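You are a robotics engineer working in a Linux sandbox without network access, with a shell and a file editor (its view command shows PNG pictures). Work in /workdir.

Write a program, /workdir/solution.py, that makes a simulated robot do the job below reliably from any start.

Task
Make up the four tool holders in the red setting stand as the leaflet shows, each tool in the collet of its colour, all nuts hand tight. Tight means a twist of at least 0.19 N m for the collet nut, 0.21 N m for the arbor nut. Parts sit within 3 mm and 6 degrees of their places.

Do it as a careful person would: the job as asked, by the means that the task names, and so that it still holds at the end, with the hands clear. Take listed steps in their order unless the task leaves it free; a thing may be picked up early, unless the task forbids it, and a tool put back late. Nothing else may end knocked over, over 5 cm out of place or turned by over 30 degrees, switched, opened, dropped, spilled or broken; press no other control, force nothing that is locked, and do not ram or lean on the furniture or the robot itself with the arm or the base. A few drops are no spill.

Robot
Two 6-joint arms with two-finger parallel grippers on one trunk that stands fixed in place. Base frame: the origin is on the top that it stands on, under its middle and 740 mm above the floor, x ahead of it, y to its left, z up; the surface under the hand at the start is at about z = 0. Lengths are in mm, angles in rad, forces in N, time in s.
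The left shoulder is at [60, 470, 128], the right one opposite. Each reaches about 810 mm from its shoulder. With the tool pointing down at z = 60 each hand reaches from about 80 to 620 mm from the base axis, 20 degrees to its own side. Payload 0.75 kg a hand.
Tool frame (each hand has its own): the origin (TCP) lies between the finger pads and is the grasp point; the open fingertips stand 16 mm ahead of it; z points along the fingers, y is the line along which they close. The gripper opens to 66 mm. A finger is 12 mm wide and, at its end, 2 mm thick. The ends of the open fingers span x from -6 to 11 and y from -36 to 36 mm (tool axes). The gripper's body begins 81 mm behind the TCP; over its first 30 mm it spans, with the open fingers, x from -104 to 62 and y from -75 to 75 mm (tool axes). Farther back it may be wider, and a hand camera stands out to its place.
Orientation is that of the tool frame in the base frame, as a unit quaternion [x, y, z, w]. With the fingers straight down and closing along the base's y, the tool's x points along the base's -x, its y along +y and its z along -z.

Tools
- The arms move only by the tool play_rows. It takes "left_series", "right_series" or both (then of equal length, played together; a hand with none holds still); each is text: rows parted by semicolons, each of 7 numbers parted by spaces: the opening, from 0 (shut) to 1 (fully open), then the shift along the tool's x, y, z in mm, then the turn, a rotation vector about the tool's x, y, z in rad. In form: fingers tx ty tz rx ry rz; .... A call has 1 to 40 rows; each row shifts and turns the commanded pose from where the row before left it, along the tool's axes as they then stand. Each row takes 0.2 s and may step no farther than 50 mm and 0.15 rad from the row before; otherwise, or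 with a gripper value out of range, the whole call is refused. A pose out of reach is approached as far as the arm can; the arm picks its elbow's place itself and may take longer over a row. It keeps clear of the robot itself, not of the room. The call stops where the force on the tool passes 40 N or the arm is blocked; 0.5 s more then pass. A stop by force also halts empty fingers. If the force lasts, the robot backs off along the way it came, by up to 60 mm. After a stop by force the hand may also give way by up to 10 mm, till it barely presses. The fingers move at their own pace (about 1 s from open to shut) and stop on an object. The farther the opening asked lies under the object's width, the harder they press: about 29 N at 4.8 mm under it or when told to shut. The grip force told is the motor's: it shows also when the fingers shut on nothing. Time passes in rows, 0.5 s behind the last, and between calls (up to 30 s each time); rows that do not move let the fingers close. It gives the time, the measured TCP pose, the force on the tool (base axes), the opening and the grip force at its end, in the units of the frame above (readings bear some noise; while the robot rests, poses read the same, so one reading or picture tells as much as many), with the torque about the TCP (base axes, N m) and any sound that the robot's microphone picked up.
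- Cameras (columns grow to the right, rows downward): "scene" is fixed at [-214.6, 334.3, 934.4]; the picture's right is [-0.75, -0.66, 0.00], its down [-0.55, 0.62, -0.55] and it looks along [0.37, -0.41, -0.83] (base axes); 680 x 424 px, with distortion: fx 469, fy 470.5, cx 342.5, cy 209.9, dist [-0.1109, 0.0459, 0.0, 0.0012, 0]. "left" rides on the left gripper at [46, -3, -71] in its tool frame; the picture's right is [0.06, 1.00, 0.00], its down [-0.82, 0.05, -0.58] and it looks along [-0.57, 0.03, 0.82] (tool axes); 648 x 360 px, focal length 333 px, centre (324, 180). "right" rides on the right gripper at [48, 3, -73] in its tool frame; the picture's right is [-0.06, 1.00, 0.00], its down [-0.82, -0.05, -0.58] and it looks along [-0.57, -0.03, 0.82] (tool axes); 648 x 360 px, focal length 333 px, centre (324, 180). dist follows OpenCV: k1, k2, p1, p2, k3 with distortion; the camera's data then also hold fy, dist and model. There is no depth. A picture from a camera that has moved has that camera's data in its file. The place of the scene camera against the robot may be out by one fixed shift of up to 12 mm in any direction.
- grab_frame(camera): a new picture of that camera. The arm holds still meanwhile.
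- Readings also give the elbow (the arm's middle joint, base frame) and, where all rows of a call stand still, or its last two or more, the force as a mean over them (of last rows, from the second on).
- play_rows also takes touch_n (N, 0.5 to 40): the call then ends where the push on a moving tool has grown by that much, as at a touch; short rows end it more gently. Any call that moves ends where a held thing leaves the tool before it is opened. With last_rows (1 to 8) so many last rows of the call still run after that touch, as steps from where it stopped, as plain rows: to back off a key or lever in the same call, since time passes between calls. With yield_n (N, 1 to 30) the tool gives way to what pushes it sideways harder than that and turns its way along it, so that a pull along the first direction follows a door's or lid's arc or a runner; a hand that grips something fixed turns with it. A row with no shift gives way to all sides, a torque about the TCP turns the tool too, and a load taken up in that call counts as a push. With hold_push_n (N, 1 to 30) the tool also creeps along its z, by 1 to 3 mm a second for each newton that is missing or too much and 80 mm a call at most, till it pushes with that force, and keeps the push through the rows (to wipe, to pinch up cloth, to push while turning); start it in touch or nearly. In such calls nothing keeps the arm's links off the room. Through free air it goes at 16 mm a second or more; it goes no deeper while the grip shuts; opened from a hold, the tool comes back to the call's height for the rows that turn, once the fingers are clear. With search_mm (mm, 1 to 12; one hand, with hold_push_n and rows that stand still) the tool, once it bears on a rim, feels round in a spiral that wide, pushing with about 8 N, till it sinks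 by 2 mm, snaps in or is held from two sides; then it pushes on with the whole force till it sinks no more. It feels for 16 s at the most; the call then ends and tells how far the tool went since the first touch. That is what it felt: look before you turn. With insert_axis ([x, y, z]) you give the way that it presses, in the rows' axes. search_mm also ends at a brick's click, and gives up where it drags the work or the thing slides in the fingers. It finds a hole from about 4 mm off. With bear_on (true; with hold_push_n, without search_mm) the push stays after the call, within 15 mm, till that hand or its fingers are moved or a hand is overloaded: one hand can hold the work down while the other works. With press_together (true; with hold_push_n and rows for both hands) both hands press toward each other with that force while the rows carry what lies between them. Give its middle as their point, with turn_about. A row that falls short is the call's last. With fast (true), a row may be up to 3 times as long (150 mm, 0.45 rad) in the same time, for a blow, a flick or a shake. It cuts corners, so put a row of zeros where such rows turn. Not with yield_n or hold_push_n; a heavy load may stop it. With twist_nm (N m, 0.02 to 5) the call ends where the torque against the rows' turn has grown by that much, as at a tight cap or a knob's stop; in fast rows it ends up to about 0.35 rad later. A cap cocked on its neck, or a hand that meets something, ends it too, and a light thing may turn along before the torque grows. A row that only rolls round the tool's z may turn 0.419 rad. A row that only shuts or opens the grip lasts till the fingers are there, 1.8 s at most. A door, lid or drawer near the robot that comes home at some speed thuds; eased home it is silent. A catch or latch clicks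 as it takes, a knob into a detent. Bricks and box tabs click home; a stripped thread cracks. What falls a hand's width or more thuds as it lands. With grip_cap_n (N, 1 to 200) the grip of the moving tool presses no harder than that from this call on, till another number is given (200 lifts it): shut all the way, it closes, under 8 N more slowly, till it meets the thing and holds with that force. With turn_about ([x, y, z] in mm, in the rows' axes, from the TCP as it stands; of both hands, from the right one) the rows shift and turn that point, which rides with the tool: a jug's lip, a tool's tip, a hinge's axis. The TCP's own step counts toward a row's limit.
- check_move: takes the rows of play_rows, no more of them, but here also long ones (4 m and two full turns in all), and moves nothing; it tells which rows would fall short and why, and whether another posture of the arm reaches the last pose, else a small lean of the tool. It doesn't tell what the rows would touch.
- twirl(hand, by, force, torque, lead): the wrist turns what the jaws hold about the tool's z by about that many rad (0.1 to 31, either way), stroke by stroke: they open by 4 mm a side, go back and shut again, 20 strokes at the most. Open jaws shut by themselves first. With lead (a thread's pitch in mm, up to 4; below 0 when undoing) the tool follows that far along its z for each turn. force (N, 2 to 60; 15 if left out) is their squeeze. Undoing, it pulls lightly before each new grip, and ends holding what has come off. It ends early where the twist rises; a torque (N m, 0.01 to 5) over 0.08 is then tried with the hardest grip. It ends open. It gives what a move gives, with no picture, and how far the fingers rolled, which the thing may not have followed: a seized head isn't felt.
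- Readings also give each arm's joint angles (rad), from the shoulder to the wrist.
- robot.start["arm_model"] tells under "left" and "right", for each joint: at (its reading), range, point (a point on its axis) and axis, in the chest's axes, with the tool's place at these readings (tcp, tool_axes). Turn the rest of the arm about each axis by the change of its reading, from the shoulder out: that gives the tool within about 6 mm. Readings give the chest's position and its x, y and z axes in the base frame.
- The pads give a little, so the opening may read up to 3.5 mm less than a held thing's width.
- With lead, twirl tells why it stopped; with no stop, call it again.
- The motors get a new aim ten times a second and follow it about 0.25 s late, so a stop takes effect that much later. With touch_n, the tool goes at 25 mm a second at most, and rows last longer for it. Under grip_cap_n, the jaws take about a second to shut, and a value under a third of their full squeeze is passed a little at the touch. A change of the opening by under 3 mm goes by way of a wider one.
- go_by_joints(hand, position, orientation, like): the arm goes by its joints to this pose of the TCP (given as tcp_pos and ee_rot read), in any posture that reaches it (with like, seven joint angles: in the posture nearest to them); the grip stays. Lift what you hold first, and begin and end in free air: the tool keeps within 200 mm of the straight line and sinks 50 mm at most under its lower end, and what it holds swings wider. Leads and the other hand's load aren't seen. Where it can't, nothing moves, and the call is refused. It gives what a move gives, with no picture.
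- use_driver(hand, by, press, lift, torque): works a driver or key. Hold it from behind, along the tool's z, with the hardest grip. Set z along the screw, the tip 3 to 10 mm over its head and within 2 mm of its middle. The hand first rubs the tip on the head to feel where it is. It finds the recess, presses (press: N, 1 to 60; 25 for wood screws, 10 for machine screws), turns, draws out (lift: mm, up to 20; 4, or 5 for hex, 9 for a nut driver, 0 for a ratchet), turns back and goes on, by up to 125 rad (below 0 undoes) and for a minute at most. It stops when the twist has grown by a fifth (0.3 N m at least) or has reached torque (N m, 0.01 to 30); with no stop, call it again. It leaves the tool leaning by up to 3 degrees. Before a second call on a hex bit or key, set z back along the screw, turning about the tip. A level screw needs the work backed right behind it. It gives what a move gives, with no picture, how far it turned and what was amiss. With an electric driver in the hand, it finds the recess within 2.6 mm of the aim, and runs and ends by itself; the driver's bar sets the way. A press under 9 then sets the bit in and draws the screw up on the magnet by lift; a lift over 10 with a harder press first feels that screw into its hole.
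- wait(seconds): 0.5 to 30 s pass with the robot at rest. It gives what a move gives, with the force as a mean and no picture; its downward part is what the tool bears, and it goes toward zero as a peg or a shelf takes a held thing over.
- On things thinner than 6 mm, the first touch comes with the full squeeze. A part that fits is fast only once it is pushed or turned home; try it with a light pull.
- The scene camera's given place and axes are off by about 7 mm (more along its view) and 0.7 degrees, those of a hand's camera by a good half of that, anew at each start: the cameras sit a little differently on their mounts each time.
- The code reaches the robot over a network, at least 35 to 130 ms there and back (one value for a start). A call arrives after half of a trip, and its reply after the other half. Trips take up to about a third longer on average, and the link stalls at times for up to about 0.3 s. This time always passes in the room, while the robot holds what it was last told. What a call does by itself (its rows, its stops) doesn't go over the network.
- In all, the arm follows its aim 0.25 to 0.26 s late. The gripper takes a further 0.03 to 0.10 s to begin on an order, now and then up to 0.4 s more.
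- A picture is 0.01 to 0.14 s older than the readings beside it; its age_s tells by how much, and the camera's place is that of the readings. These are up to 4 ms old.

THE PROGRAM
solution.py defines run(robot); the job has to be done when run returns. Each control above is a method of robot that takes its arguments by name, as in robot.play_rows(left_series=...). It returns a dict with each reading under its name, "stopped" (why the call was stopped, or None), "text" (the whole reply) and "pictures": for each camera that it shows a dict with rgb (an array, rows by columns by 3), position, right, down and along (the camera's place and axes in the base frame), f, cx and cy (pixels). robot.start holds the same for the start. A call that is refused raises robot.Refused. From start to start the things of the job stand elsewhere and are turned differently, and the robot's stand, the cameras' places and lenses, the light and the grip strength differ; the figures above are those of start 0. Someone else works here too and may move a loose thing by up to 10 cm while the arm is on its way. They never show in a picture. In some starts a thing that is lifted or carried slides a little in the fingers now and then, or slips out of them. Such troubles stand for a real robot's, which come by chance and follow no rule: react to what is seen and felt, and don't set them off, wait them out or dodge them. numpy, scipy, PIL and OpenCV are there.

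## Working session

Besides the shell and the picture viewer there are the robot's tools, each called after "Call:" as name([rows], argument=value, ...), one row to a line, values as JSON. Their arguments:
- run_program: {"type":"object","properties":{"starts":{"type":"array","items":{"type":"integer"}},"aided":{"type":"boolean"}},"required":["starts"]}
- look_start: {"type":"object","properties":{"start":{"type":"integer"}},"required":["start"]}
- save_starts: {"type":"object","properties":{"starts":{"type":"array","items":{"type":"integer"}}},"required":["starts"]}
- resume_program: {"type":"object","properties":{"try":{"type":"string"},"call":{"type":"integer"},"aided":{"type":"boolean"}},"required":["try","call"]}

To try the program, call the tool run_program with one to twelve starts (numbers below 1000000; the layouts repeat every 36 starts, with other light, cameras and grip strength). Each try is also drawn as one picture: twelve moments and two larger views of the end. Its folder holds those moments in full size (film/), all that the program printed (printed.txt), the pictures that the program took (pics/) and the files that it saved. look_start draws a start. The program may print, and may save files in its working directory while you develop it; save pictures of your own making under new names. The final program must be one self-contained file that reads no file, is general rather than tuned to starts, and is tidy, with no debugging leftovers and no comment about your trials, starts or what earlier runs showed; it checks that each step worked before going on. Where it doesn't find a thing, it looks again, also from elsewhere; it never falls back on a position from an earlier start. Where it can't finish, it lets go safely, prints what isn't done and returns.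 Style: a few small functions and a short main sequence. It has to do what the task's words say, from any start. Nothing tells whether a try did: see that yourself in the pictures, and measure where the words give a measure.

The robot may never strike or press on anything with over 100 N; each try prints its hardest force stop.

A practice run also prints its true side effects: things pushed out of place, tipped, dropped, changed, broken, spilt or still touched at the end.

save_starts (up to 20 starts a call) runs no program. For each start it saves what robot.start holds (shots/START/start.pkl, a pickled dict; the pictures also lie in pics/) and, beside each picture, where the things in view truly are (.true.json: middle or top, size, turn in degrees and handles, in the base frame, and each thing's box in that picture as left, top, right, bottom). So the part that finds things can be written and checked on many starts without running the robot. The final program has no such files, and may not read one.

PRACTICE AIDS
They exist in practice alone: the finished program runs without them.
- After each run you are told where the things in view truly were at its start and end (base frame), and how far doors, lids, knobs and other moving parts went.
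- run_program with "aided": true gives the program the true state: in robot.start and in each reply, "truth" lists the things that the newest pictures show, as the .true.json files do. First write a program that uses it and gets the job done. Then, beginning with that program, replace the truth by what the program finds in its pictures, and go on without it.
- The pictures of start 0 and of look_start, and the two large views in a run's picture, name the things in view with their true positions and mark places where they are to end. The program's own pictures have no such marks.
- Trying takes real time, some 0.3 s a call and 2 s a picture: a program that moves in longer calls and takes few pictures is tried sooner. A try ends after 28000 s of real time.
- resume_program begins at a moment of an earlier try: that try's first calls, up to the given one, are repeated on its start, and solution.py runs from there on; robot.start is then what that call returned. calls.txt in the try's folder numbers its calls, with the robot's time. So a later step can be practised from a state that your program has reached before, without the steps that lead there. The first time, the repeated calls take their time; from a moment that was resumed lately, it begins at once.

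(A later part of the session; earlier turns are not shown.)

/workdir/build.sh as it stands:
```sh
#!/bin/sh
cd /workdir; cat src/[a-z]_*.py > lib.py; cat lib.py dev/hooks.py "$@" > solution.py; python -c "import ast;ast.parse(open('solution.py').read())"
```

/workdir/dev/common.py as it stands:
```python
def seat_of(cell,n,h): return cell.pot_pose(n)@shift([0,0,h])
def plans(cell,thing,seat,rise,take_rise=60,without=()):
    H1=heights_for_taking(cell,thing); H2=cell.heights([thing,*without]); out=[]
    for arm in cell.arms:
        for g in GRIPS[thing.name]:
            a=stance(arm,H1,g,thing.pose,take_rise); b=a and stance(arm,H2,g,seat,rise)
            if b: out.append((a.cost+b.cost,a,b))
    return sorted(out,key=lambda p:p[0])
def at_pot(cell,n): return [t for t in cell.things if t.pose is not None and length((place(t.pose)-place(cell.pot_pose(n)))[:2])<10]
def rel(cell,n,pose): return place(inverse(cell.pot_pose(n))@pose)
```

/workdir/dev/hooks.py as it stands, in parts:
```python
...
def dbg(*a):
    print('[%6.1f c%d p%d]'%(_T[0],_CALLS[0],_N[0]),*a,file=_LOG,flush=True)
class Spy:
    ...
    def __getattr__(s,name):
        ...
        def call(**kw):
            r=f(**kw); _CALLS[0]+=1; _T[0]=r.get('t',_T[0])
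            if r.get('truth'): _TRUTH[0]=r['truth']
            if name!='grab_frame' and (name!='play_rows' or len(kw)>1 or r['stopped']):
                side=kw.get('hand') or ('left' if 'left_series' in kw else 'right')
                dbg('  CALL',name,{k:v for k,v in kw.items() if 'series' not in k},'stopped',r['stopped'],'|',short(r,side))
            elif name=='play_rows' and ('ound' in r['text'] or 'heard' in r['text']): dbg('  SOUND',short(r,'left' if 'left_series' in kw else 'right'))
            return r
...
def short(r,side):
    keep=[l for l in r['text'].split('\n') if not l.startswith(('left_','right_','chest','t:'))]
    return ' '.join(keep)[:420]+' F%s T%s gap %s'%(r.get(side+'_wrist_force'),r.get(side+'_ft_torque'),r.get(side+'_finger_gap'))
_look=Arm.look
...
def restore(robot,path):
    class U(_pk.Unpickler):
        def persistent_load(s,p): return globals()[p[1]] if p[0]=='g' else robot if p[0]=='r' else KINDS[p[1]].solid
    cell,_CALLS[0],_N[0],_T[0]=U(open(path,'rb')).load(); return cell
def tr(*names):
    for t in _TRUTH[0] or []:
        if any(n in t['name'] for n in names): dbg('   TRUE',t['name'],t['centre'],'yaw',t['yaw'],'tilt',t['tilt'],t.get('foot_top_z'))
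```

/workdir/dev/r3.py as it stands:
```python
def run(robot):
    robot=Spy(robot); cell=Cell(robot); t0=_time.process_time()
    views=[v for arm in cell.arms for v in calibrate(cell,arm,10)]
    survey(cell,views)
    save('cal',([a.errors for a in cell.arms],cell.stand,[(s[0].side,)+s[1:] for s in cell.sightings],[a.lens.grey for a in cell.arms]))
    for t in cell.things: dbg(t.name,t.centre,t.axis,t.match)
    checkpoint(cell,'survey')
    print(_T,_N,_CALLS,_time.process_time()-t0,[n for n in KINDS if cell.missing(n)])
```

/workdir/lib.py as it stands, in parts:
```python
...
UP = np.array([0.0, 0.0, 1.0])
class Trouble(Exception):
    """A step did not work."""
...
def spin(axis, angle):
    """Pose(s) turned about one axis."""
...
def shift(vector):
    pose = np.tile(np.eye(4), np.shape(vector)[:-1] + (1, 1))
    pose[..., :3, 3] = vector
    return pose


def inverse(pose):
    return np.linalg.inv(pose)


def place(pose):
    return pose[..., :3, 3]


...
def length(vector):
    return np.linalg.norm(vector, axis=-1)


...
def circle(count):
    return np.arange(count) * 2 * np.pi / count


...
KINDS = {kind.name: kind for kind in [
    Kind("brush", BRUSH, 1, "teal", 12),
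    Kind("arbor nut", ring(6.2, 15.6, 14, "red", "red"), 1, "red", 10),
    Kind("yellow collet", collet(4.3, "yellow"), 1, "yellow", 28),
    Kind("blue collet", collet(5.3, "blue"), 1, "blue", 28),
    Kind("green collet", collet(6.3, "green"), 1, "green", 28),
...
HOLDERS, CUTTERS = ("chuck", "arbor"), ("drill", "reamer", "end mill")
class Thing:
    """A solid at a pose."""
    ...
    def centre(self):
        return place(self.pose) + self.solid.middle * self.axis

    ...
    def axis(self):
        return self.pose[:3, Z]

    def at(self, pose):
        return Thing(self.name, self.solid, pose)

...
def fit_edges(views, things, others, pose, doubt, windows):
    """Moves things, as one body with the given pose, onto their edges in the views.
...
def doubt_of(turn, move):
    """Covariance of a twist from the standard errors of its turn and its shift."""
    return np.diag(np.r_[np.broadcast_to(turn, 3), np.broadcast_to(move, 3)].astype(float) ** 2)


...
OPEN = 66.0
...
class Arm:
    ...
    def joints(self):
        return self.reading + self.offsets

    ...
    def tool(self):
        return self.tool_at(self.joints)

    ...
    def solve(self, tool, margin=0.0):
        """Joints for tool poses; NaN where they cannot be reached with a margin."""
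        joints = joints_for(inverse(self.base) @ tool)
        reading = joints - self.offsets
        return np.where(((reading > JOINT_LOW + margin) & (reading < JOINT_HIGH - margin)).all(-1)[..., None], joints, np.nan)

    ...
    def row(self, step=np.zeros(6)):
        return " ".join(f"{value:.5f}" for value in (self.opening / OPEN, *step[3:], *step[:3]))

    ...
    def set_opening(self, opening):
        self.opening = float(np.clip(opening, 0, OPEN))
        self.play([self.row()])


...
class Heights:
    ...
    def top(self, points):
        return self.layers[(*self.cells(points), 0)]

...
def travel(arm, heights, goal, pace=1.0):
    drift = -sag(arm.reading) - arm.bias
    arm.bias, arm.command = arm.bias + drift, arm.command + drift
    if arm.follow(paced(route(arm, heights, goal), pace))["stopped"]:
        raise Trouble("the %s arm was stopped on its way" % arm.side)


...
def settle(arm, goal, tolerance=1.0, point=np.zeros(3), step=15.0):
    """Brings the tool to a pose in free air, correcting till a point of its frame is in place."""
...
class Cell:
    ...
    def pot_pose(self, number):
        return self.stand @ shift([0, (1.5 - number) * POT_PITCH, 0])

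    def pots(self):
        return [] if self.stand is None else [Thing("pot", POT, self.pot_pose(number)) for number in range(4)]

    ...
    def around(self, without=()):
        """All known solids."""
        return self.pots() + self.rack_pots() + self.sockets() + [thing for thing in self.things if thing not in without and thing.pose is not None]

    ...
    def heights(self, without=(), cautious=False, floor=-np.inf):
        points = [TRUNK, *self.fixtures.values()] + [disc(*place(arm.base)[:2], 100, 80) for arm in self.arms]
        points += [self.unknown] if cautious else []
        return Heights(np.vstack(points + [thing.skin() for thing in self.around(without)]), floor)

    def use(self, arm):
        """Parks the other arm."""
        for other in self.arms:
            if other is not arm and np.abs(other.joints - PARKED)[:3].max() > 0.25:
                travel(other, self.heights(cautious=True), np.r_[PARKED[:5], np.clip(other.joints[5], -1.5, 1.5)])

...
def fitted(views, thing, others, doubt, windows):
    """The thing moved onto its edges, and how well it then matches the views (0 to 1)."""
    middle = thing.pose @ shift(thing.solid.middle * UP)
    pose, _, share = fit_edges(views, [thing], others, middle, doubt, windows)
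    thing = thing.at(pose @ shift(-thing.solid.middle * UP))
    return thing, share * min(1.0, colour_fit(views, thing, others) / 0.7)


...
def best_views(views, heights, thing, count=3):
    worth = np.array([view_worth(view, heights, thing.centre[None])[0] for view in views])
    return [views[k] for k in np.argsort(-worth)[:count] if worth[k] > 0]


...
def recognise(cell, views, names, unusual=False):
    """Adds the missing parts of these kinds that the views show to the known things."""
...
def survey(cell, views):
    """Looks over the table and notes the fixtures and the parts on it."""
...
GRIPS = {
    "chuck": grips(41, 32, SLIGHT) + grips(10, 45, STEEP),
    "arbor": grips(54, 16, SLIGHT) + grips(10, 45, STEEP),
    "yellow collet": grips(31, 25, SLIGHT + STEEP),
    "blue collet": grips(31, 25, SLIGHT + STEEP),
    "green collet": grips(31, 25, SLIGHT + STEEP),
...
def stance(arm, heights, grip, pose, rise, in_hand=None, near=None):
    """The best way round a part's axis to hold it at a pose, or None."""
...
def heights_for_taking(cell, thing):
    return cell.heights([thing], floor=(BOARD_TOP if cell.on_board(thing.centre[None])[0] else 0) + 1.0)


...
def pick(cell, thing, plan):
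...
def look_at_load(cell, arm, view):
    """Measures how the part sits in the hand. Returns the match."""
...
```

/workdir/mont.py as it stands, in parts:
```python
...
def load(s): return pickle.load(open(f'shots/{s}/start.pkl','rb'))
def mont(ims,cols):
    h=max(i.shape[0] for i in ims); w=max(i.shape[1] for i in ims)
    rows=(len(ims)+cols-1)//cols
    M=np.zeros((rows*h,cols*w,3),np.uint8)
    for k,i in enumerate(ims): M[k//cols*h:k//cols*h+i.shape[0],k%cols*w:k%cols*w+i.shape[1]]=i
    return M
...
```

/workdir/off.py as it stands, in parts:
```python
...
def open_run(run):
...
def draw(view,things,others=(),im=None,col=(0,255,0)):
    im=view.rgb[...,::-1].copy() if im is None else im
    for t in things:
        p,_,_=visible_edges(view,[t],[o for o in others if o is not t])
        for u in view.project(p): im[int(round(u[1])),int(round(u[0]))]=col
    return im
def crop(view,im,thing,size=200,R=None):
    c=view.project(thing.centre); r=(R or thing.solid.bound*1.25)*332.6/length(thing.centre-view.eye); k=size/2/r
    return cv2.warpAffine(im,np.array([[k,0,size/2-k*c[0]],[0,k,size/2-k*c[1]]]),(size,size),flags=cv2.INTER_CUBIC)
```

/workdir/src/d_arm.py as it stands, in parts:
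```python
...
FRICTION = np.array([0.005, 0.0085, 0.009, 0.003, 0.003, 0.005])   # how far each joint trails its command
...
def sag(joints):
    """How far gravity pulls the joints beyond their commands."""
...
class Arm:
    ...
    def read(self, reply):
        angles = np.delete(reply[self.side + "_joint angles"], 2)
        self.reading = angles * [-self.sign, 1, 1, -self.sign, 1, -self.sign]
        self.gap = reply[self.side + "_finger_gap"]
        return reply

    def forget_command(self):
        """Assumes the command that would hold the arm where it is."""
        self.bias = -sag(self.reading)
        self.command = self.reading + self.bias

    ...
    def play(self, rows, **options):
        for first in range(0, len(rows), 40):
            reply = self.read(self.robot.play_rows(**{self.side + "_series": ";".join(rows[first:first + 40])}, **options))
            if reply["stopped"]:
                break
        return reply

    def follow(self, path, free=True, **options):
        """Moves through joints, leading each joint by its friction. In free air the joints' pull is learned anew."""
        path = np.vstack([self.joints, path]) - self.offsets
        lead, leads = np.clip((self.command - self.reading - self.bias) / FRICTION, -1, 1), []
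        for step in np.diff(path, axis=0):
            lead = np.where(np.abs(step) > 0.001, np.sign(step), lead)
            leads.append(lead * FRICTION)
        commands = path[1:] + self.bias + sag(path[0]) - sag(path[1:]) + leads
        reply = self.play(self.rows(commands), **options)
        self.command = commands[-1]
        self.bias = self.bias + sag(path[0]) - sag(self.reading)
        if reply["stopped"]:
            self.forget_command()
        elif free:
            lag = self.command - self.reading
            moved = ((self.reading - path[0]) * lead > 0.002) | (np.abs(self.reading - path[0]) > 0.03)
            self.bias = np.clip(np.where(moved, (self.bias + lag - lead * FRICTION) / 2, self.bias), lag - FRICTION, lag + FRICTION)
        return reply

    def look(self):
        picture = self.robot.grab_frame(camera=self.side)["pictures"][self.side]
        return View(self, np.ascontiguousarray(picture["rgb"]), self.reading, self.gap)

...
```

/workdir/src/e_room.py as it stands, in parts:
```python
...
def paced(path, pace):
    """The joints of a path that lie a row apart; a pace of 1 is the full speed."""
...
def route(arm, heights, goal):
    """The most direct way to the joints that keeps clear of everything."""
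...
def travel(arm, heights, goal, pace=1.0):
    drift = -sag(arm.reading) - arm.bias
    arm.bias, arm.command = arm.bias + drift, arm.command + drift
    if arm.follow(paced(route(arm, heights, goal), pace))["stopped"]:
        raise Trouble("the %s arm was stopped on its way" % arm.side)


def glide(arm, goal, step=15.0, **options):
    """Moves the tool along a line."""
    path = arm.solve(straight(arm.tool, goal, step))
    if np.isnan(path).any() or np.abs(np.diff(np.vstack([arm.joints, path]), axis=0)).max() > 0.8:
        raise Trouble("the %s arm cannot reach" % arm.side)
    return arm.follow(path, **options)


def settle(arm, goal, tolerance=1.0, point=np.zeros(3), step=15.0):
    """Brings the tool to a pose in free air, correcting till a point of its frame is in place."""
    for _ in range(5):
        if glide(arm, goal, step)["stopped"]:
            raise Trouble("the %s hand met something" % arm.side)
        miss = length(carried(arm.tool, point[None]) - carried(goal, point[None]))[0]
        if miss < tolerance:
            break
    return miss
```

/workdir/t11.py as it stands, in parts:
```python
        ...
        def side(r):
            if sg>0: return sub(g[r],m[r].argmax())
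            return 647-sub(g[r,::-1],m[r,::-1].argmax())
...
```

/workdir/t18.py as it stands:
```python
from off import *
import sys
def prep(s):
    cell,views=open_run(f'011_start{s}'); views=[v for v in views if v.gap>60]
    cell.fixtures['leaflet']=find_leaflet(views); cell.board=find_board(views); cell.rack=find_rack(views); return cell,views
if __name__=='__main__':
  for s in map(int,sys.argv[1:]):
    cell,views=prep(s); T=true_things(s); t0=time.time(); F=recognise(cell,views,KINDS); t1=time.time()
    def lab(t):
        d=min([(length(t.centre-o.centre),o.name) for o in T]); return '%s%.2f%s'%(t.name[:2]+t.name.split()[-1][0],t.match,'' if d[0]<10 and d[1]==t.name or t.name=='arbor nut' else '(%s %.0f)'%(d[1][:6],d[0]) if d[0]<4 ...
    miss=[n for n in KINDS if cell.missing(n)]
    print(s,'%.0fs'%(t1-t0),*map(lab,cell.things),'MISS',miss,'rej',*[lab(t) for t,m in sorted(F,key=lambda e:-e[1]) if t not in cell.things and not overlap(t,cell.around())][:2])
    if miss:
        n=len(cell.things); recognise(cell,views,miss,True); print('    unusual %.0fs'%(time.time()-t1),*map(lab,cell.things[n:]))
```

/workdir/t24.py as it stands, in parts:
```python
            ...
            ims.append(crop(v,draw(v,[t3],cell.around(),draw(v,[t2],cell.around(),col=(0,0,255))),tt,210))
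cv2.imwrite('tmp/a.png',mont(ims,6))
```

View /workdir/runs/014_start2/film.png

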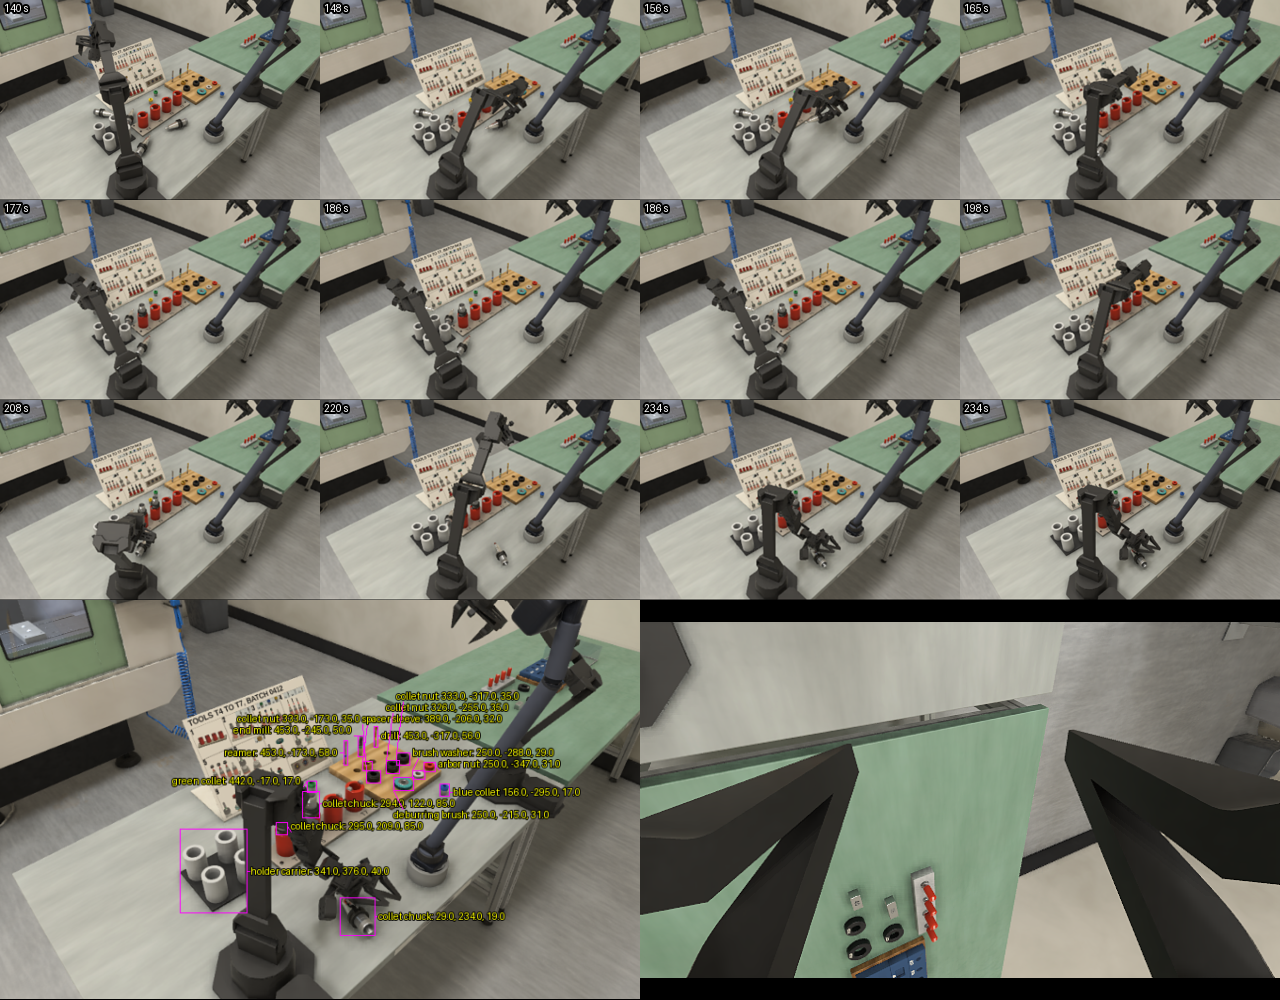

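```bash
cd /workdir
python - <<'EOF'
s=open('src/d_arm.py').read()
a=s.index('    def follow('); b=s.index('    def look(')
s=s[:a]+'''    def commands_for(self, path):
        """Commands that take the arm through joints, leading each joint by its friction."""
        path = np.vstack([self.joints, path]) - self.offsets
        lead, leads = np.clip((self.command - self.reading - self.bias) / FRICTION, -1, 1), []
        for step in np.diff(path, axis=0):
            lead = np.where(np.abs(step) > 0.001, np.sign(step), lead)
            leads.append(lead * FRICTION)
        return path[1:] + self.bias + sag(path[0]) - sag(path[1:]) + leads, lead

    def follow(self, path, free=True, **options):
        """Moves through joints and tells whether it got there. In free air the joints' pull is learned anew."""
        start, (commands, lead) = self.reading, self.commands_for(path)
        reply = self.play(self.rows(commands), **options)
        self.command = commands[-1]
        self.bias = self.bias + sag(start) - sag(self.reading)
        lag = self.command - self.reading
        if reply["stopped"] or np.abs(lag).max() > 0.15:
            self.forget_command()
            return False
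        if free:
            moved = ((self.reading - start) * lead > 0.002) | (np.abs(self.reading - start) > 0.03)
            self.bias = np.clip(np.where(moved, (self.bias + lag - lead * FRICTION) / 2, self.bias), lag - FRICTION, lag + FRICTION)
        return True

    def can_follow(self, path):
        """Whether the robot itself finds the way clear of its own body."""
        rows = self.rows(self.commands_for(path[::len(path) // 20 + 1])[0])
        r = self.robot.check_move(**{self.side + "_series": ";".join(rows[:40])})
        dbg("check", len(path), len(rows), {k: v for k, v in r.items() if k != "text"}, r["text"][:300])
        return True

'''+s[b:]
open('src/d_arm.py','w').write(s)
s=open('src/e_room.py').read()
s=s.replace('''    if arm.follow(paced(route(arm, heights, goal), pace))["stopped"]:''','''    path = paced(route(arm, heights, goal), pace)
    if arm.held is not None:
        arm.can_follow(path)
    if not arm.follow(path):''')
s=s.replace('''    return arm.follow(path, **options)
''','''    if not arm.follow(path, **options):
        raise Trouble("the %s hand was stopped" % arm.side)
''').replace('''        if glide(arm, goal, step)["stopped"]:
            raise Trouble("the %s hand met something" % arm.side)
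''','''        glide(arm, goal, step)
''')
open('src/e_room.py','w').write(s)
s=open('dev/hooks.py').read()
s=s.replace("if name!='grab_frame' and (name!='play_rows' or len(kw)>1 or r['stopped']):","if name=='check_move': return r\n            if name!='grab_frame' and (name!='play_rows' or len(kw)>1 or r['stopped'] or 'out of reach' in r['text']):")
s=s.replace("keep=[l for l in r['text'].split('\\n') if not l.startswith(('left_','right_','chest','t:'))]","keep=[l for l in r['text'].split('\\n') if not l.startswith(('left_','right_','chest','t:','stops so','stopped')) and 'joints allow' not in l]")
open('dev/hooks.py','w').write(s)
EOF
./build.sh dev/r3.py
```

```text
(no output)
```

Call:
run_program(starts=[0,8], aided=true)

```text
start 0: the program ran to its end; ended at 131 s after 68 calls; force stops 0; side effects: none; picture: runs/015_start0/film.png
truly, at the start (base frame, mm): collet chuck middle [167.0, 158.0, 22.0], turned -90.0 degrees; yellow collet middle [491.0, -497.0, 17.0], turned -177.0 degrees; drill middle [415.0, -369.0, 56.0], turned -88.0 degrees; collet chuck middle [185.0, 236.0, 22.0], turned 129.0 degrees; blue collet middle [502.0, -370.0, 17.0], turned 143.0 degrees; reamer middle [410.0, -225.0, 58.0], turned -88.0 degrees; collet chuck middle [376.0, -5.0, 20.0], turned 145.0 degrees; green collet middle [438.0, -116.0, 17.0], turned -142.0 degrees; end mill middle [412.0, -297.0, 50.0], turned -88.0 degrees; brush arbor middle [373.0, 217.0, 23.0], turned -111.0 degrees; spacer sleeve middle [206.0, -205.0, 32.0], turned -88.0 degrees; deburring brush middle [208.0, -275.0, 31.0], turned -88.0 degrees; brush washer middle [211.0, -348.0, 29.0], turned -88.0 degrees; collet nut middle [356.0, -210.0, 35.0], turned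 162.0 degrees; collet nut middle [293.0, -302.0, 35.0], turned -88.0 degrees; collet nut middle [307.0, -393.0, 35.0], turned -164.0 degrees
truly, at the end (base frame, mm): collet chuck middle [167.0, 158.0, 22.0], turned -90.0 degrees; yellow collet middle [491.0, -497.0, 17.0], turned -177.0 degrees; drill middle [415.0, -369.0, 56.0], turned -88.0 degrees; collet chuck middle [185.0, 236.0, 22.0], turned 129.0 degrees; blue collet middle [502.0, -370.0, 17.0], turned 143.0 degrees; reamer middle [410.0, -225.0, 58.0], turned -88.0 degrees; collet chuck middle [376.0, -5.0, 20.0], turned 145.0 degrees; green collet middle [438.0, -116.0, 17.0], turned -142.0 degrees; end mill middle [412.0, -297.0, 50.0], turned -88.0 degrees; brush arbor middle [373.0, 217.0, 23.0], turned -111.0 degrees; spacer sleeve middle [206.0, -205.0, 32.0], turned -88.0 degrees; deburring brush middle [208.0, -275.0, 31.0], turned -88.0 degrees; brush washer middle [211.0, -348.0, 29.0], turned -88.0 degrees; collet nut middle [356.0, -210.0, 35.0], turned 162.0 degrees; collet nut middle [293.0, -302.0, 35.0], turned -88.0 degrees; collet nut middle [307.0, -393.0, 35.0], turned -164.0 degrees
[130.6] [32] [68] 27.094125619 ['reamer']

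start 8: the program ran to its end; ended at 142 s after 72 calls; force stops 0; side effects: none; picture: runs/015_start8/film.png
truly, at the start (base frame, mm): collet chuck middle [420.0, 26.0, 22.0], turned -172.0 degrees; yellow collet middle [529.0, -499.0, 17.0], turned 9.0 degrees; drill middle [443.0, -453.0, 56.0], turned -86.0 degrees; collet chuck middle [223.0, 13.0, 24.0], turned 8.0 degrees; blue collet middle [455.0, -562.0, 17.0], turned -23.0 degrees; reamer middle [434.0, -309.0, 58.0], turned -86.0 degrees; collet chuck middle [372.0, -58.0, 22.0], turned 28.0 degrees; green collet middle [179.0, -74.0, 17.0], turned -4.0 degrees; end mill middle [439.0, -381.0, 50.0], turned -86.0 degrees; brush arbor middle [233.0, 379.0, 22.0], turned -95.0 degrees; deburring brush middle [234.0, -365.0, 31.0], turned -86.0 degrees; brush washer middle [239.0, -438.0, 29.0], turned -86.0 degrees; collet nut middle [314.0, -317.0, 35.0], turned -86.0 degrees; collet nut middle [342.0, -378.0, 35.0], turned 29.0 degrees; collet nut middle [332.0, -485.0, 35.0], turned 10.0 degrees; arbor nut middle [243.0, -496.0, 31.0], turned -86.0 degrees
truly, at the end (base frame, mm): collet chuck middle [420.0, 26.0, 22.0], turned -172.0 degrees; yellow collet middle [529.0, -499.0, 17.0], turned 9.0 degrees; drill middle [443.0, -453.0, 56.0], turned -86.0 degrees; collet chuck middle [223.0, 13.0, 24.0], turned 8.0 degrees; blue collet middle [455.0, -562.0, 17.0], turned -23.0 degrees; reamer middle [434.0, -309.0, 58.0], turned -86.0 degrees; collet chuck middle [372.0, -58.0, 22.0], turned 28.0 degrees; green collet middle [179.0, -74.0, 17.0], turned -4.0 degrees; end mill middle [439.0, -381.0, 50.0], turned -86.0 degrees; brush arbor middle [233.0, 379.0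, 22.0], turned -95.0 degrees; spacer sleeve middle [229.0, -295.0, 32.0], turned -86.0 degrees; deburring brush middle [234.0, -365.0, 31.0], turned -86.0 degrees; brush washer middle [239.0, -438.0, 29.0], turned -86.0 degrees; collet nut middle [314.0, -317.0, 35.0], turned -86.0 degrees; collet nut middle [342.0, -378.0, 35.0], turned 29.0 degrees; collet nut middle [332.0, -485.0, 35.0], turned 10.0 degrees
[142.0] [33] [72] 28.020609886 []
```

```bash
cd /workdir && cat >> dev/common.py <<'EOF'
def named(cell,name): return [t for t in cell.things if t.name==name]
def measure(cell,arm,thing,n,label):
    v=arm.look(); seen,m=fitted([v],thing,cell.around([thing]),doubt_of(0.02,[1,1,5]),(12,8,5,3,2)); dbg(label,'pic',v.n,'match %.2f'%m,rel(cell,n,seen.pose),seen.axis); return seen
def move_holder(cell,thing,n):
    seat=seat_of(cell,n,85+(15 if thing.axis[2]<0.9 else 9)); P=plans(cell,thing,seat,66,60 if thing.axis[2]<0.9 else 90); c,a,b=P[0]; arm=a.arm
    pick(cell,thing,a)
    b=stance(arm,cell.heights(),a.grip,seat,66,arm.in_hand)
    travel(arm,cell.heights(),arm.solve(b.hover),0.6)
    look_at_load(cell,arm,arm.look())
    b=stance(arm,cell.heights(),a.grip,seat,60,arm.in_hand,arm.joints)
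    m1=settle(arm,b.hover,2); m2=settle(arm,b.tool,1.5,step=10); dbg('miss',m1,m2)
    arm.set_opening(b.opening); arm.held=None; thing.pose=seat_of(cell,n,92)
    arm.opening=OPEN; glide(arm,b.hover)
def key(cell,arm,thing,n,mode):
    cell.use(arm); g=GRIPS[thing.name][0]
    tools=thing.pose@spin(Z,circle(48))@inverse(g.in_hand); q=arm.solve(tools); k=np.nanargmin(np.abs(q[:,5]+1.8)); tool=tools[k]
    arm.opening=OPEN; travel(arm,cell.heights(),arm.solve(shift(45*UP)@tool)); measure(cell,arm,thing,n,'before key')
    settle(arm,tool,1.5); arm.set_opening(0); dbg('gap',arm.gap)
    z0=arm.tool[2,3]; q0=arm.joints[5]
    if mode==0:
        glide(arm,shift(-7*UP)@arm.tool,free=False)
        r=arm.play([arm.row(np.array([0,0,0.14,0,0,0]))]*25,twist_nm=0.25)
    else:
        r=arm.play([arm.row()]*3+[arm.row(np.array([0,0,0.14,0,0,0]))]*25,twist_nm=0.25,hold_push_n=4)
    dbg('z',arm.tool[2,3]-z0,'turn',arm.joints[5]-q0)
    arm.forget_command(); arm.set_opening(OPEN); glide(arm,shift(45*UP)@arm.tool); measure(cell,arm,thing,n,'after key'); tr(thing.name,'stand'); thing.pose=seat_of(cell,n,85)
def carry_to(cell,thing,n,z,mouth,take_rise=50):
    """mouth: height of the origin when the part first meets something"""
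    seat=seat_of(cell,n,z); stack=at_pot(cell,n); rise=mouth-z+10
    c,a,b=plans(cell,thing,seat,rise,take_rise,stack)[0]; arm=a.arm
    pick(cell,thing,a)
    b=stance(arm,cell.heights(stack),a.grip,seat,rise,arm.in_hand)
    travel(arm,cell.heights(),arm.solve(b.hover)); v=arm.look(); look_at_load(cell,arm,v)
    body=[cell.pots()[n]]+stack
    pose,_,sh=fit_edges([v],body,[thing.at(v.tool@arm.in_hand)],seat,doubt_of(0.002,[2,2,1]),(10,6,3,2)); dbg('target pic',v.n,'share %.2f'%sh,place(pose)-place(seat))
    b=stance(arm,cell.heights(stack),a.grip,pose,rise-5,arm.in_hand,arm.joints)
    return arm,b
def insert(cell,arm,b,thing,n,above,push=6):
    m=settle(arm,shift(above*UP)@b.tool,0.8,place(arm.in_hand)); p0=rel(cell,n,arm.tool@arm.in_hand)
    r=arm.play([arm.row()]*3,hold_push_n=push,search_mm=4,insert_axis=[float(x) for x in -arm.in_hand[:3,Z]]); arm.forget_command()
    dbg('insert',thing.name,'miss %.1f'%m,'from',p0,'to',rel(cell,n,arm.tool@arm.in_hand))
def let_go(cell,arm,b,thing,n,z):
    arm.set_opening(b.opening); arm.held=None; thing.pose=seat_of(cell,n,z); arm.opening=OPEN
    glide(arm,shift(max(b.rise,45)*UP)@b.tool); measure(cell,arm,thing,n,'placed'); tr(thing.name.split()[-1] if thing.name in('washer','spacer') else thing.name)
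EOF
cat > dev/r5.py <<'EOF'
def run(robot):
    robot=Spy(robot); cell=restore(robot,'/workdir/runs/015_start0/ck_survey.pkl'); L,R=cell.arms
    chuck=min(named(cell,'chuck'),key=lambda t:t.centre[1])
    move_holder(cell,chuck,2); key(cell,R,chuck,2,0)
    t=named(cell,'green collet')[0]; arm,b=carry_to(cell,t,2,126,141); settle(arm,shift(17*UP)@b.tool,1,place(arm.in_hand)); glide(arm,b.tool,5,free=False); dbg('at',rel(cell,2,arm.tool@arm.in_hand)); let_go(cell,arm,b,t,2,120)
    t=named(cell,'end mill')[0]; arm,b=carry_to(cell,t,2,120,154); insert(cell,arm,b,t,2,37); let_go(cell,arm,b,t,2,120)
    t=max(named(cell,'collet nut'),key=lambda t:t.centre[1]); arm,b=carry_to(cell,t,2,135,203); settle(arm,b.hover,1.5); insert(cell,arm,b,t,2,12); arm.look(); tr('collet nut')
    for i in range(4):
        r=arm.read(robot.twirl(hand=arm.side,by=25,force=15,torque=0.3,lead=1.5)); dbg('nut at',rel(cell,2,arm.tool@arm.in_hand)); tr('collet nut')
        if r['stopped']: break
    arm.forget_command(); arm.opening=arm.gap; let_go(cell,arm,b,t,2,130); tr('mill','green')
    arbor=named(cell,'arbor')[0]; move_holder(cell,arbor,1); move_holder(cell,arbor,3); key(cell,R,arbor,3,1)
    for name,z in (('spacer',119),('brush',135),('washer',149)):
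        t=named(cell,name)[0]; arm,b=carry_to(cell,t,3,z,169); insert(cell,arm,b,t,3,169-z+3); let_go(cell,arm,b,t,3,z)
    t=named(cell,'arbor nut')[0]; arm,b=carry_to(cell,t,3,160,169); insert(cell,arm,b,t,3,12); arm.look(); tr('arbor nut')
    for i in range(4):
        r=arm.read(robot.twirl(hand=arm.side,by=25,force=15,torque=0.3,lead=1.5)); dbg('nut at',rel(cell,3,arm.tool@arm.in_hand)); tr('arbor nut')
        if r['stopped']: break
    arm.forget_command(); arm.opening=arm.gap; let_go(cell,arm,b,t,3,158)
EOF
./build.sh dev/common.py dev/r5.py
```

```text
(no output)
```

Call:
resume_program(try="015_start0", call=68, aided=true)

```text
start 0: the program crashed; ended at 131 s after 0 calls; force stops 0; side effects: none; picture: runs/016_start0/film.png
truly, at the start (base frame, mm): collet chuck middle [167.0, 158.0, 22.0], turned -90.0 degrees; yellow collet middle [491.0, -497.0, 17.0], turned -177.0 degrees; drill middle [415.0, -369.0, 56.0], turned -88.0 degrees; collet chuck middle [185.0, 236.0, 22.0], turned 129.0 degrees; blue collet middle [502.0, -370.0, 17.0], turned 143.0 degrees; reamer middle [410.0, -225.0, 58.0], turned -88.0 degrees; collet chuck middle [376.0, -5.0, 20.0], turned 145.0 degrees; green collet middle [438.0, -116.0, 17.0], turned -142.0 degrees; end mill middle [412.0, -297.0, 50.0], turned -88.0 degrees; brush arbor middle [373.0, 217.0, 23.0], turned -111.0 degrees; spacer sleeve middle [206.0, -205.0, 32.0], turned -88.0 degrees; deburring brush middle [208.0, -275.0, 31.0], turned -88.0 degrees; brush washer middle [211.0, -348.0, 29.0], turned -88.0 degrees; collet nut middle [356.0, -210.0, 35.0], turned 162.0 degrees; collet nut middle [293.0, -302.0, 35.0], turned -88.0 degrees; collet nut middle [307.0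, -393.0, 35.0], turned -164.0 degrees
truly, at the end (base frame, mm): collet chuck middle [167.0, 158.0, 22.0], turned -90.0 degrees; yellow collet middle [491.0, -497.0, 17.0], turned -177.0 degrees; drill middle [415.0, -369.0, 56.0], turned -88.0 degrees; collet chuck middle [185.0, 236.0, 22.0], turned 129.0 degrees; blue collet middle [502.0, -370.0, 17.0], turned 143.0 degrees; reamer middle [410.0, -225.0, 58.0], turned -88.0 degrees; collet chuck middle [376.0, -5.0, 20.0], turned 145.0 degrees; green collet middle [438.0, -116.0, 17.0], turned -142.0 degrees; end mill middle [412.0, -297.0, 50.0], turned -88.0 degrees; brush arbor middle [373.0, 217.0, 23.0], turned -111.0 degrees; spacer sleeve middle [206.0, -205.0, 32.0], turned -88.0 degrees; deburring brush middle [208.0, -275.0, 31.0], turned -88.0 degrees; brush washer middle [211.0, -348.0, 29.0], turned -88.0 degrees; collet nut middle [356.0, -210.0, 35.0], turned 162.0 degrees; collet nut middle [293.0, -302.0, 35.0], turned -88.0 degrees; collet nut middle [307.0, -393.0, 35.0], turned -164.0 degrees
Traceback (most recent call last):
  File "solution.py", line 1537, in run
    move_holder(cell,chuck,2); key(cell,R,chuck,2,0)
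    ~~~~~~~~~~~^^^^^^^^^^^^^^
  File "solution.py", line 1494, in move_holder
    seat=seat_of(cell,n,85+(15 if thing.axis[2]<0.9 else 9)); P=plans(cell,thing,seat,66,60 if thing.axis[2]<0.9 else 90); c,a,b=P[0]; arm=a.arm
                                                                                                                                 ~^^^
IndexError: list index out of range
```

```bash
cd /workdir && cat runs/016_start0/log.txt | grep -v "tilt 90" | awk '!/check/ || n++<1' | cut -c1-520
```

```text
(no output)
```

```bash
cd /workdir && cat > t25.py <<'EOF'
from t18 import *
import lib
lib.dbg=lambda *a:None
def surveyed(s):
    f='tmp/things_%d.pkl'%s; cell,views=open_run(f'011_start{s}'); views=[v for v in views if v.gap>60]
    if os.path.exists(f):
        cell.fixtures,cell.board,cell.rack,T=pickle.load(open(f,'rb')); cell.things=[Thing(n,KINDS[n].solid,p) for n,p in T]
    else:
        lib.sweep=lambda *a:[]; survey(cell,views); recognise(cell,views,HOLDERS,True)
        pickle.dump((cell.fixtures,cell.board,cell.rack,[(t.name,t.pose) for t in cell.things]),open(f,'wb'))
    return cell,views
if __name__=='__main__':
  for s in map(int,sys.argv[1:]):
    cell,views=surveyed(s); print('start',s,place(cell.stand))
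    def opts(H,pose,rise,G): return ' '.join(a.side[0].upper()+':'+','.join('%d'%round(np.degrees(g.tilt))+('' if p.cost-g.cost<5 else '?') for g in G for p in [stance(a,H,g,pose,rise)] if p) for a in cell.arms)
    G=[g for g in GRIPS['chuck'] if g.height==10]
    for t in cell.things:
        if t.name in HOLDERS: print('   ',t.name,t.centre.round(),opts(heights_for_taking(cell,t),t.pose,60,G))
    if s<4:
        for n in range(4): print('    pot',n,opts(cell.heights(),cell.pot_pose(n)@shift([0,0,100]),66,G))
EOF
python t25.py 0 1 2 3 4 5 > tmp/o1 & python t25.py 6 7 8 9 10 11 > tmp/o2; wait; cat tmp/o1 tmp/o2
```

```text
start 0 [292.43  28.17   0.  ]
    chuck [373.  -7.  22.] L:-90? R:
    arbor [369. 216.  23.] L:-50,-60,70?,-70,80,-80,90,-90 R:
    chuck [182. 234.  22.] L: R:
    chuck [165. 157.  21.] L:-40,50,-50,60,70,80,-80,90,-90 R:50,-50,60,-60,70,-70,-80
    pot 0 L:40,-40,50,-50,60,-60,70,-70,80,90 R:40,-40,50,-50,60,-60,70,-70,80?,90?
    pot 1 L:40,-40,50,-50,60,-60,70,-70,80,-80?,90 R:40,-40,50,-50,60,-60,70,-70,80,-80?,90?
    pot 2 L:40,-40,50,-50,60,-60,70,-70,80,-80?,90? R:40,-40,50,-50,60,-60,70,-70,80,-80?,90
    pot 3 L:40,-40,50,-50,60,-60,70,-70,80,-80?,90? R:40,-40,50,-50,60,-60,70,-70,80,-80?,90
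start 1 [296.84 -69.93   0.  ]
    chuck [355. 326.  22.] L:-40,50,-50,60,-60?,70,-70?,80?,-80?,90?,-90? R:
    arbor [ 77. 213.  19.] L:70?,80,90,-90 R:
    chuck [404.   4.  21.] L:90,-90 R:-50?,-60,-70,80,-80,90,-90
    chuck [217.   6.  22.] L: R:
    pot 0 L:40,-40,50,-50,60,-60,70,-70,80,-80,90 R:40,-40,50,-50,60,-60,70,-70,80,-80?,90?
    pot 1 L:40,-40,50,-50,60,-60,70,-70,80,-80?,90? R:40,-40,50,-50,60,-60,70,-70,80,-80?,90?
    pot 2 L:40,-40,50,-50,60,-60,70,-70,80,-80?,90? R:40,-40,50,-50,60,-60,70,-70,80,-80?,90
    pot 3 L:50,-50,60,-60,70,-70,80? R:40,-40,50,-50,60,-60,70,-70,80,-80?,90
start 2 [299.27  79.33   0.  ]
    chuck [507. 306.  22.] L:50,-50,60?,-60?,70?,-70?,80?,-80?,90?,-90? R:
    chuck [190. 298.  21.] L:80,-80,90,-90 R:
    arbor [380. 235.  21.] L:90?,-90? R:
    chuck [174.  91.  22.] L:50,-50,60,-60,70,-70,80,-80,90,-90 R:50?,-60,-70,-80,-90
    pot 0 L:40,-40,50,-50,60,-60,70,-70,80,-80?,90 R:50,60,-60,70,-70?,80?
    pot 1 L:40,-40,50,-50,60,-60,70,-70,80,-80?,90 R:40,-40,50,-50,60,-60,70,-70,80,90?
    pot 2 L:40,-40,50,-50,60,-60,70,-70,80,-80?,90 R:40,-40,50,-50,60,-60,70,-70,80,-80?,90
    pot 3 L:40,-40,50,-50,60,-60,70,-70,80,-80?,90 R:40,-40,50,-50,60,-60,70,-70,80,-80?,90
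start 3 [297.53 132.32   0.  ]
    chuck [427. 274.  21.] L:-60?,-70,-80,90,-90 R:
    chuck [444. 149.  21.] L:-60,-70,80,-80,-90 R:
    chuck [314. 595.  23.] L:-40,50,-50,60,-60,70,-70,80,-80,90,-90 R:
    arbor [196. 235.  20.] L:70,-70,80,-80,90?,-90 R:
    pot 0 L:40,-40,50,-50,60,-60,70,-70,80,-80,90 R:-70?
    pot 1 L:40,-40,50,-50,60,-60,70,-70,80,-80?,90 R:40,-40,50,-50,60,-60,70,-70,80,-80?,90?
    pot 2 L:40,-40,50,-50,60,-60,70,-70,80,-80?,90 R:40,-40,50,-50,60,-60,70,-70,80,-80?,90?
    pot 3 L:40,-40,50,-50,60,-60,70,-70,80,-80?,90 R:40,-40,50,-50,60,-60,70,-70,80,-80?,90
start 4 [297.09  78.86   0.  ]
    chuck [440. 483.  21.] L:50,60,70,80,90 R:
    chuck [176. 206.  22.] L:80,-80?,90,-90 R:
    chuck [261. 295.  21.] L: R:
    arbor [243. 389.  21.] L: R:
start 5 [244.92  80.13   0.  ]
    chuck [348. 171.  23.] L:-50?,-60,-70,80?,-80,90,-90 R:
    chuck [326. 308.  22.] L:70?,-70?,80,-80,90,-90 R:
    chuck [405. 357.  23.] L:70,-70,80,-80,90,-90 R:
    arbor [389. 434.  23.] L: R:
start 6 [238.12  81.76   0.  ]
    arbor [319. 212.  22.] L:-90 R:
    chuck [130. 225.  21.] L:50?,60,-60,70,-70,80,-80,90,-90 R:
    chuck [299. 295.  23.] L: R:
    chuck [417. 346.  23.] L:70,80,-80?,90,-90 R:
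start 7 [246.86  80.4    0.  ]
    chuck [127. 189.  19.] L:80?,90,-90 R:
    chuck [309. 296.  23.] L:60,70,80,-80,90?,-90 R:
    arbor [333. 164.  21.] L:80?,90,-90 R:
start 8 [299.69 -70.75   0.  ]
    arbor [235. 378.  23.] L:-40,50,-50,60,-60,70,-70,80,-80,90,-90? R:
    chuck [377. -59.  19.] L: R:80,-80,90,-90
    chuck [228.  12.  23.] L:-60,-70,80,-80,90,-90 R:-60,-70,80,-80,90,-90
    chuck [425.  26.  21.] L:-70?,80?,-80,90?,-90? R:-70?,80?,-80?
start 9 [288.02 129.86   0.  ]
    chuck [377. 230.  20.] L: R:
    chuck [438. 205.  21.] L:-80?,-90 R:
    chuck [263. 404.  21.] L:-50?,60,-60,70,-70,80,-80,90,-90? R:
    arbor [495. 511.  21.] L:70?,-70?,80,-80,90,-90 R:
start 10 [298.04  29.45   0.  ]
    chuck [422. 218.  21.] L:60?,70? R:
    chuck [412.  51.  23.] L:-70?,80,-80,90,-90 R:60?,-60?,70,-70,-80
    chuck [170.   6.  22.] L:70?,80?,90?,-90? R:-40?,50?,-50?,60?,-60?,70?,-70?,80?,-80?,90?,-90?
    arbor [184. 221.  22.] L:-50?,60,-60?,70,-70?,80,-80,90,-90 R:-40,-50
start 11 [298.46 -69.44   0.  ]
    chuck [243. 360.  22.] L:50?,60,70,-70?,80,-80,90,-90 R:
    chuck [400.  33.  23.] L:90,-90 R:
    arbor [509. 322.  21.] L:-40,50,-50,60,-60,70,-70,80,-80,90,-90 R:
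    chuck [211. -72.  20.] L:-60,70,-70,80,-80,90,-90 R:-40,50,-50,60,-60,70,-70,80,-80,90,-90
```

```bash
cd /workdir && cat > t26.py <<'EOF'
from t25 import *
ims=[]
for s,xy in [(0,(373,-7)),(0,(182,234)),(1,(217,6)),(2,(380,235)),(4,(261,295)),(4,(243,389)),(5,(389,434)),(6,(319,212)),(6,(299,295)),(9,(377,230)),(10,(422,218)),(10,(170,6))]:
    cell,views=surveyed(s); t=min(cell.things,key=lambda t:length(t.centre[:2]-xy)); H=cell.heights()
    g=np.dstack(np.meshgrid(np.arange(100,-100,-1.)+xy[0],np.arange(100,-100,-1.)+xy[1],indexing='ij'))
    im=cv2.applyColorMap(np.clip(H.top(g)*2.5,0,255).astype(np.uint8),cv2.COLORMAP_TURBO); cv2.putText(im,'%d %s'%(s,t.name),(2,12),0,0.4,(255,255,255),1)
    v=best_views(views,H,t,1)[0]
    ims+=[im,crop(v,draw(v,[t],cell.around()),t,200,100)]
cv2.imwrite('tmp/a.png',mont(ims,6))
EOF
python t26.py
```

```text
(no output)
```

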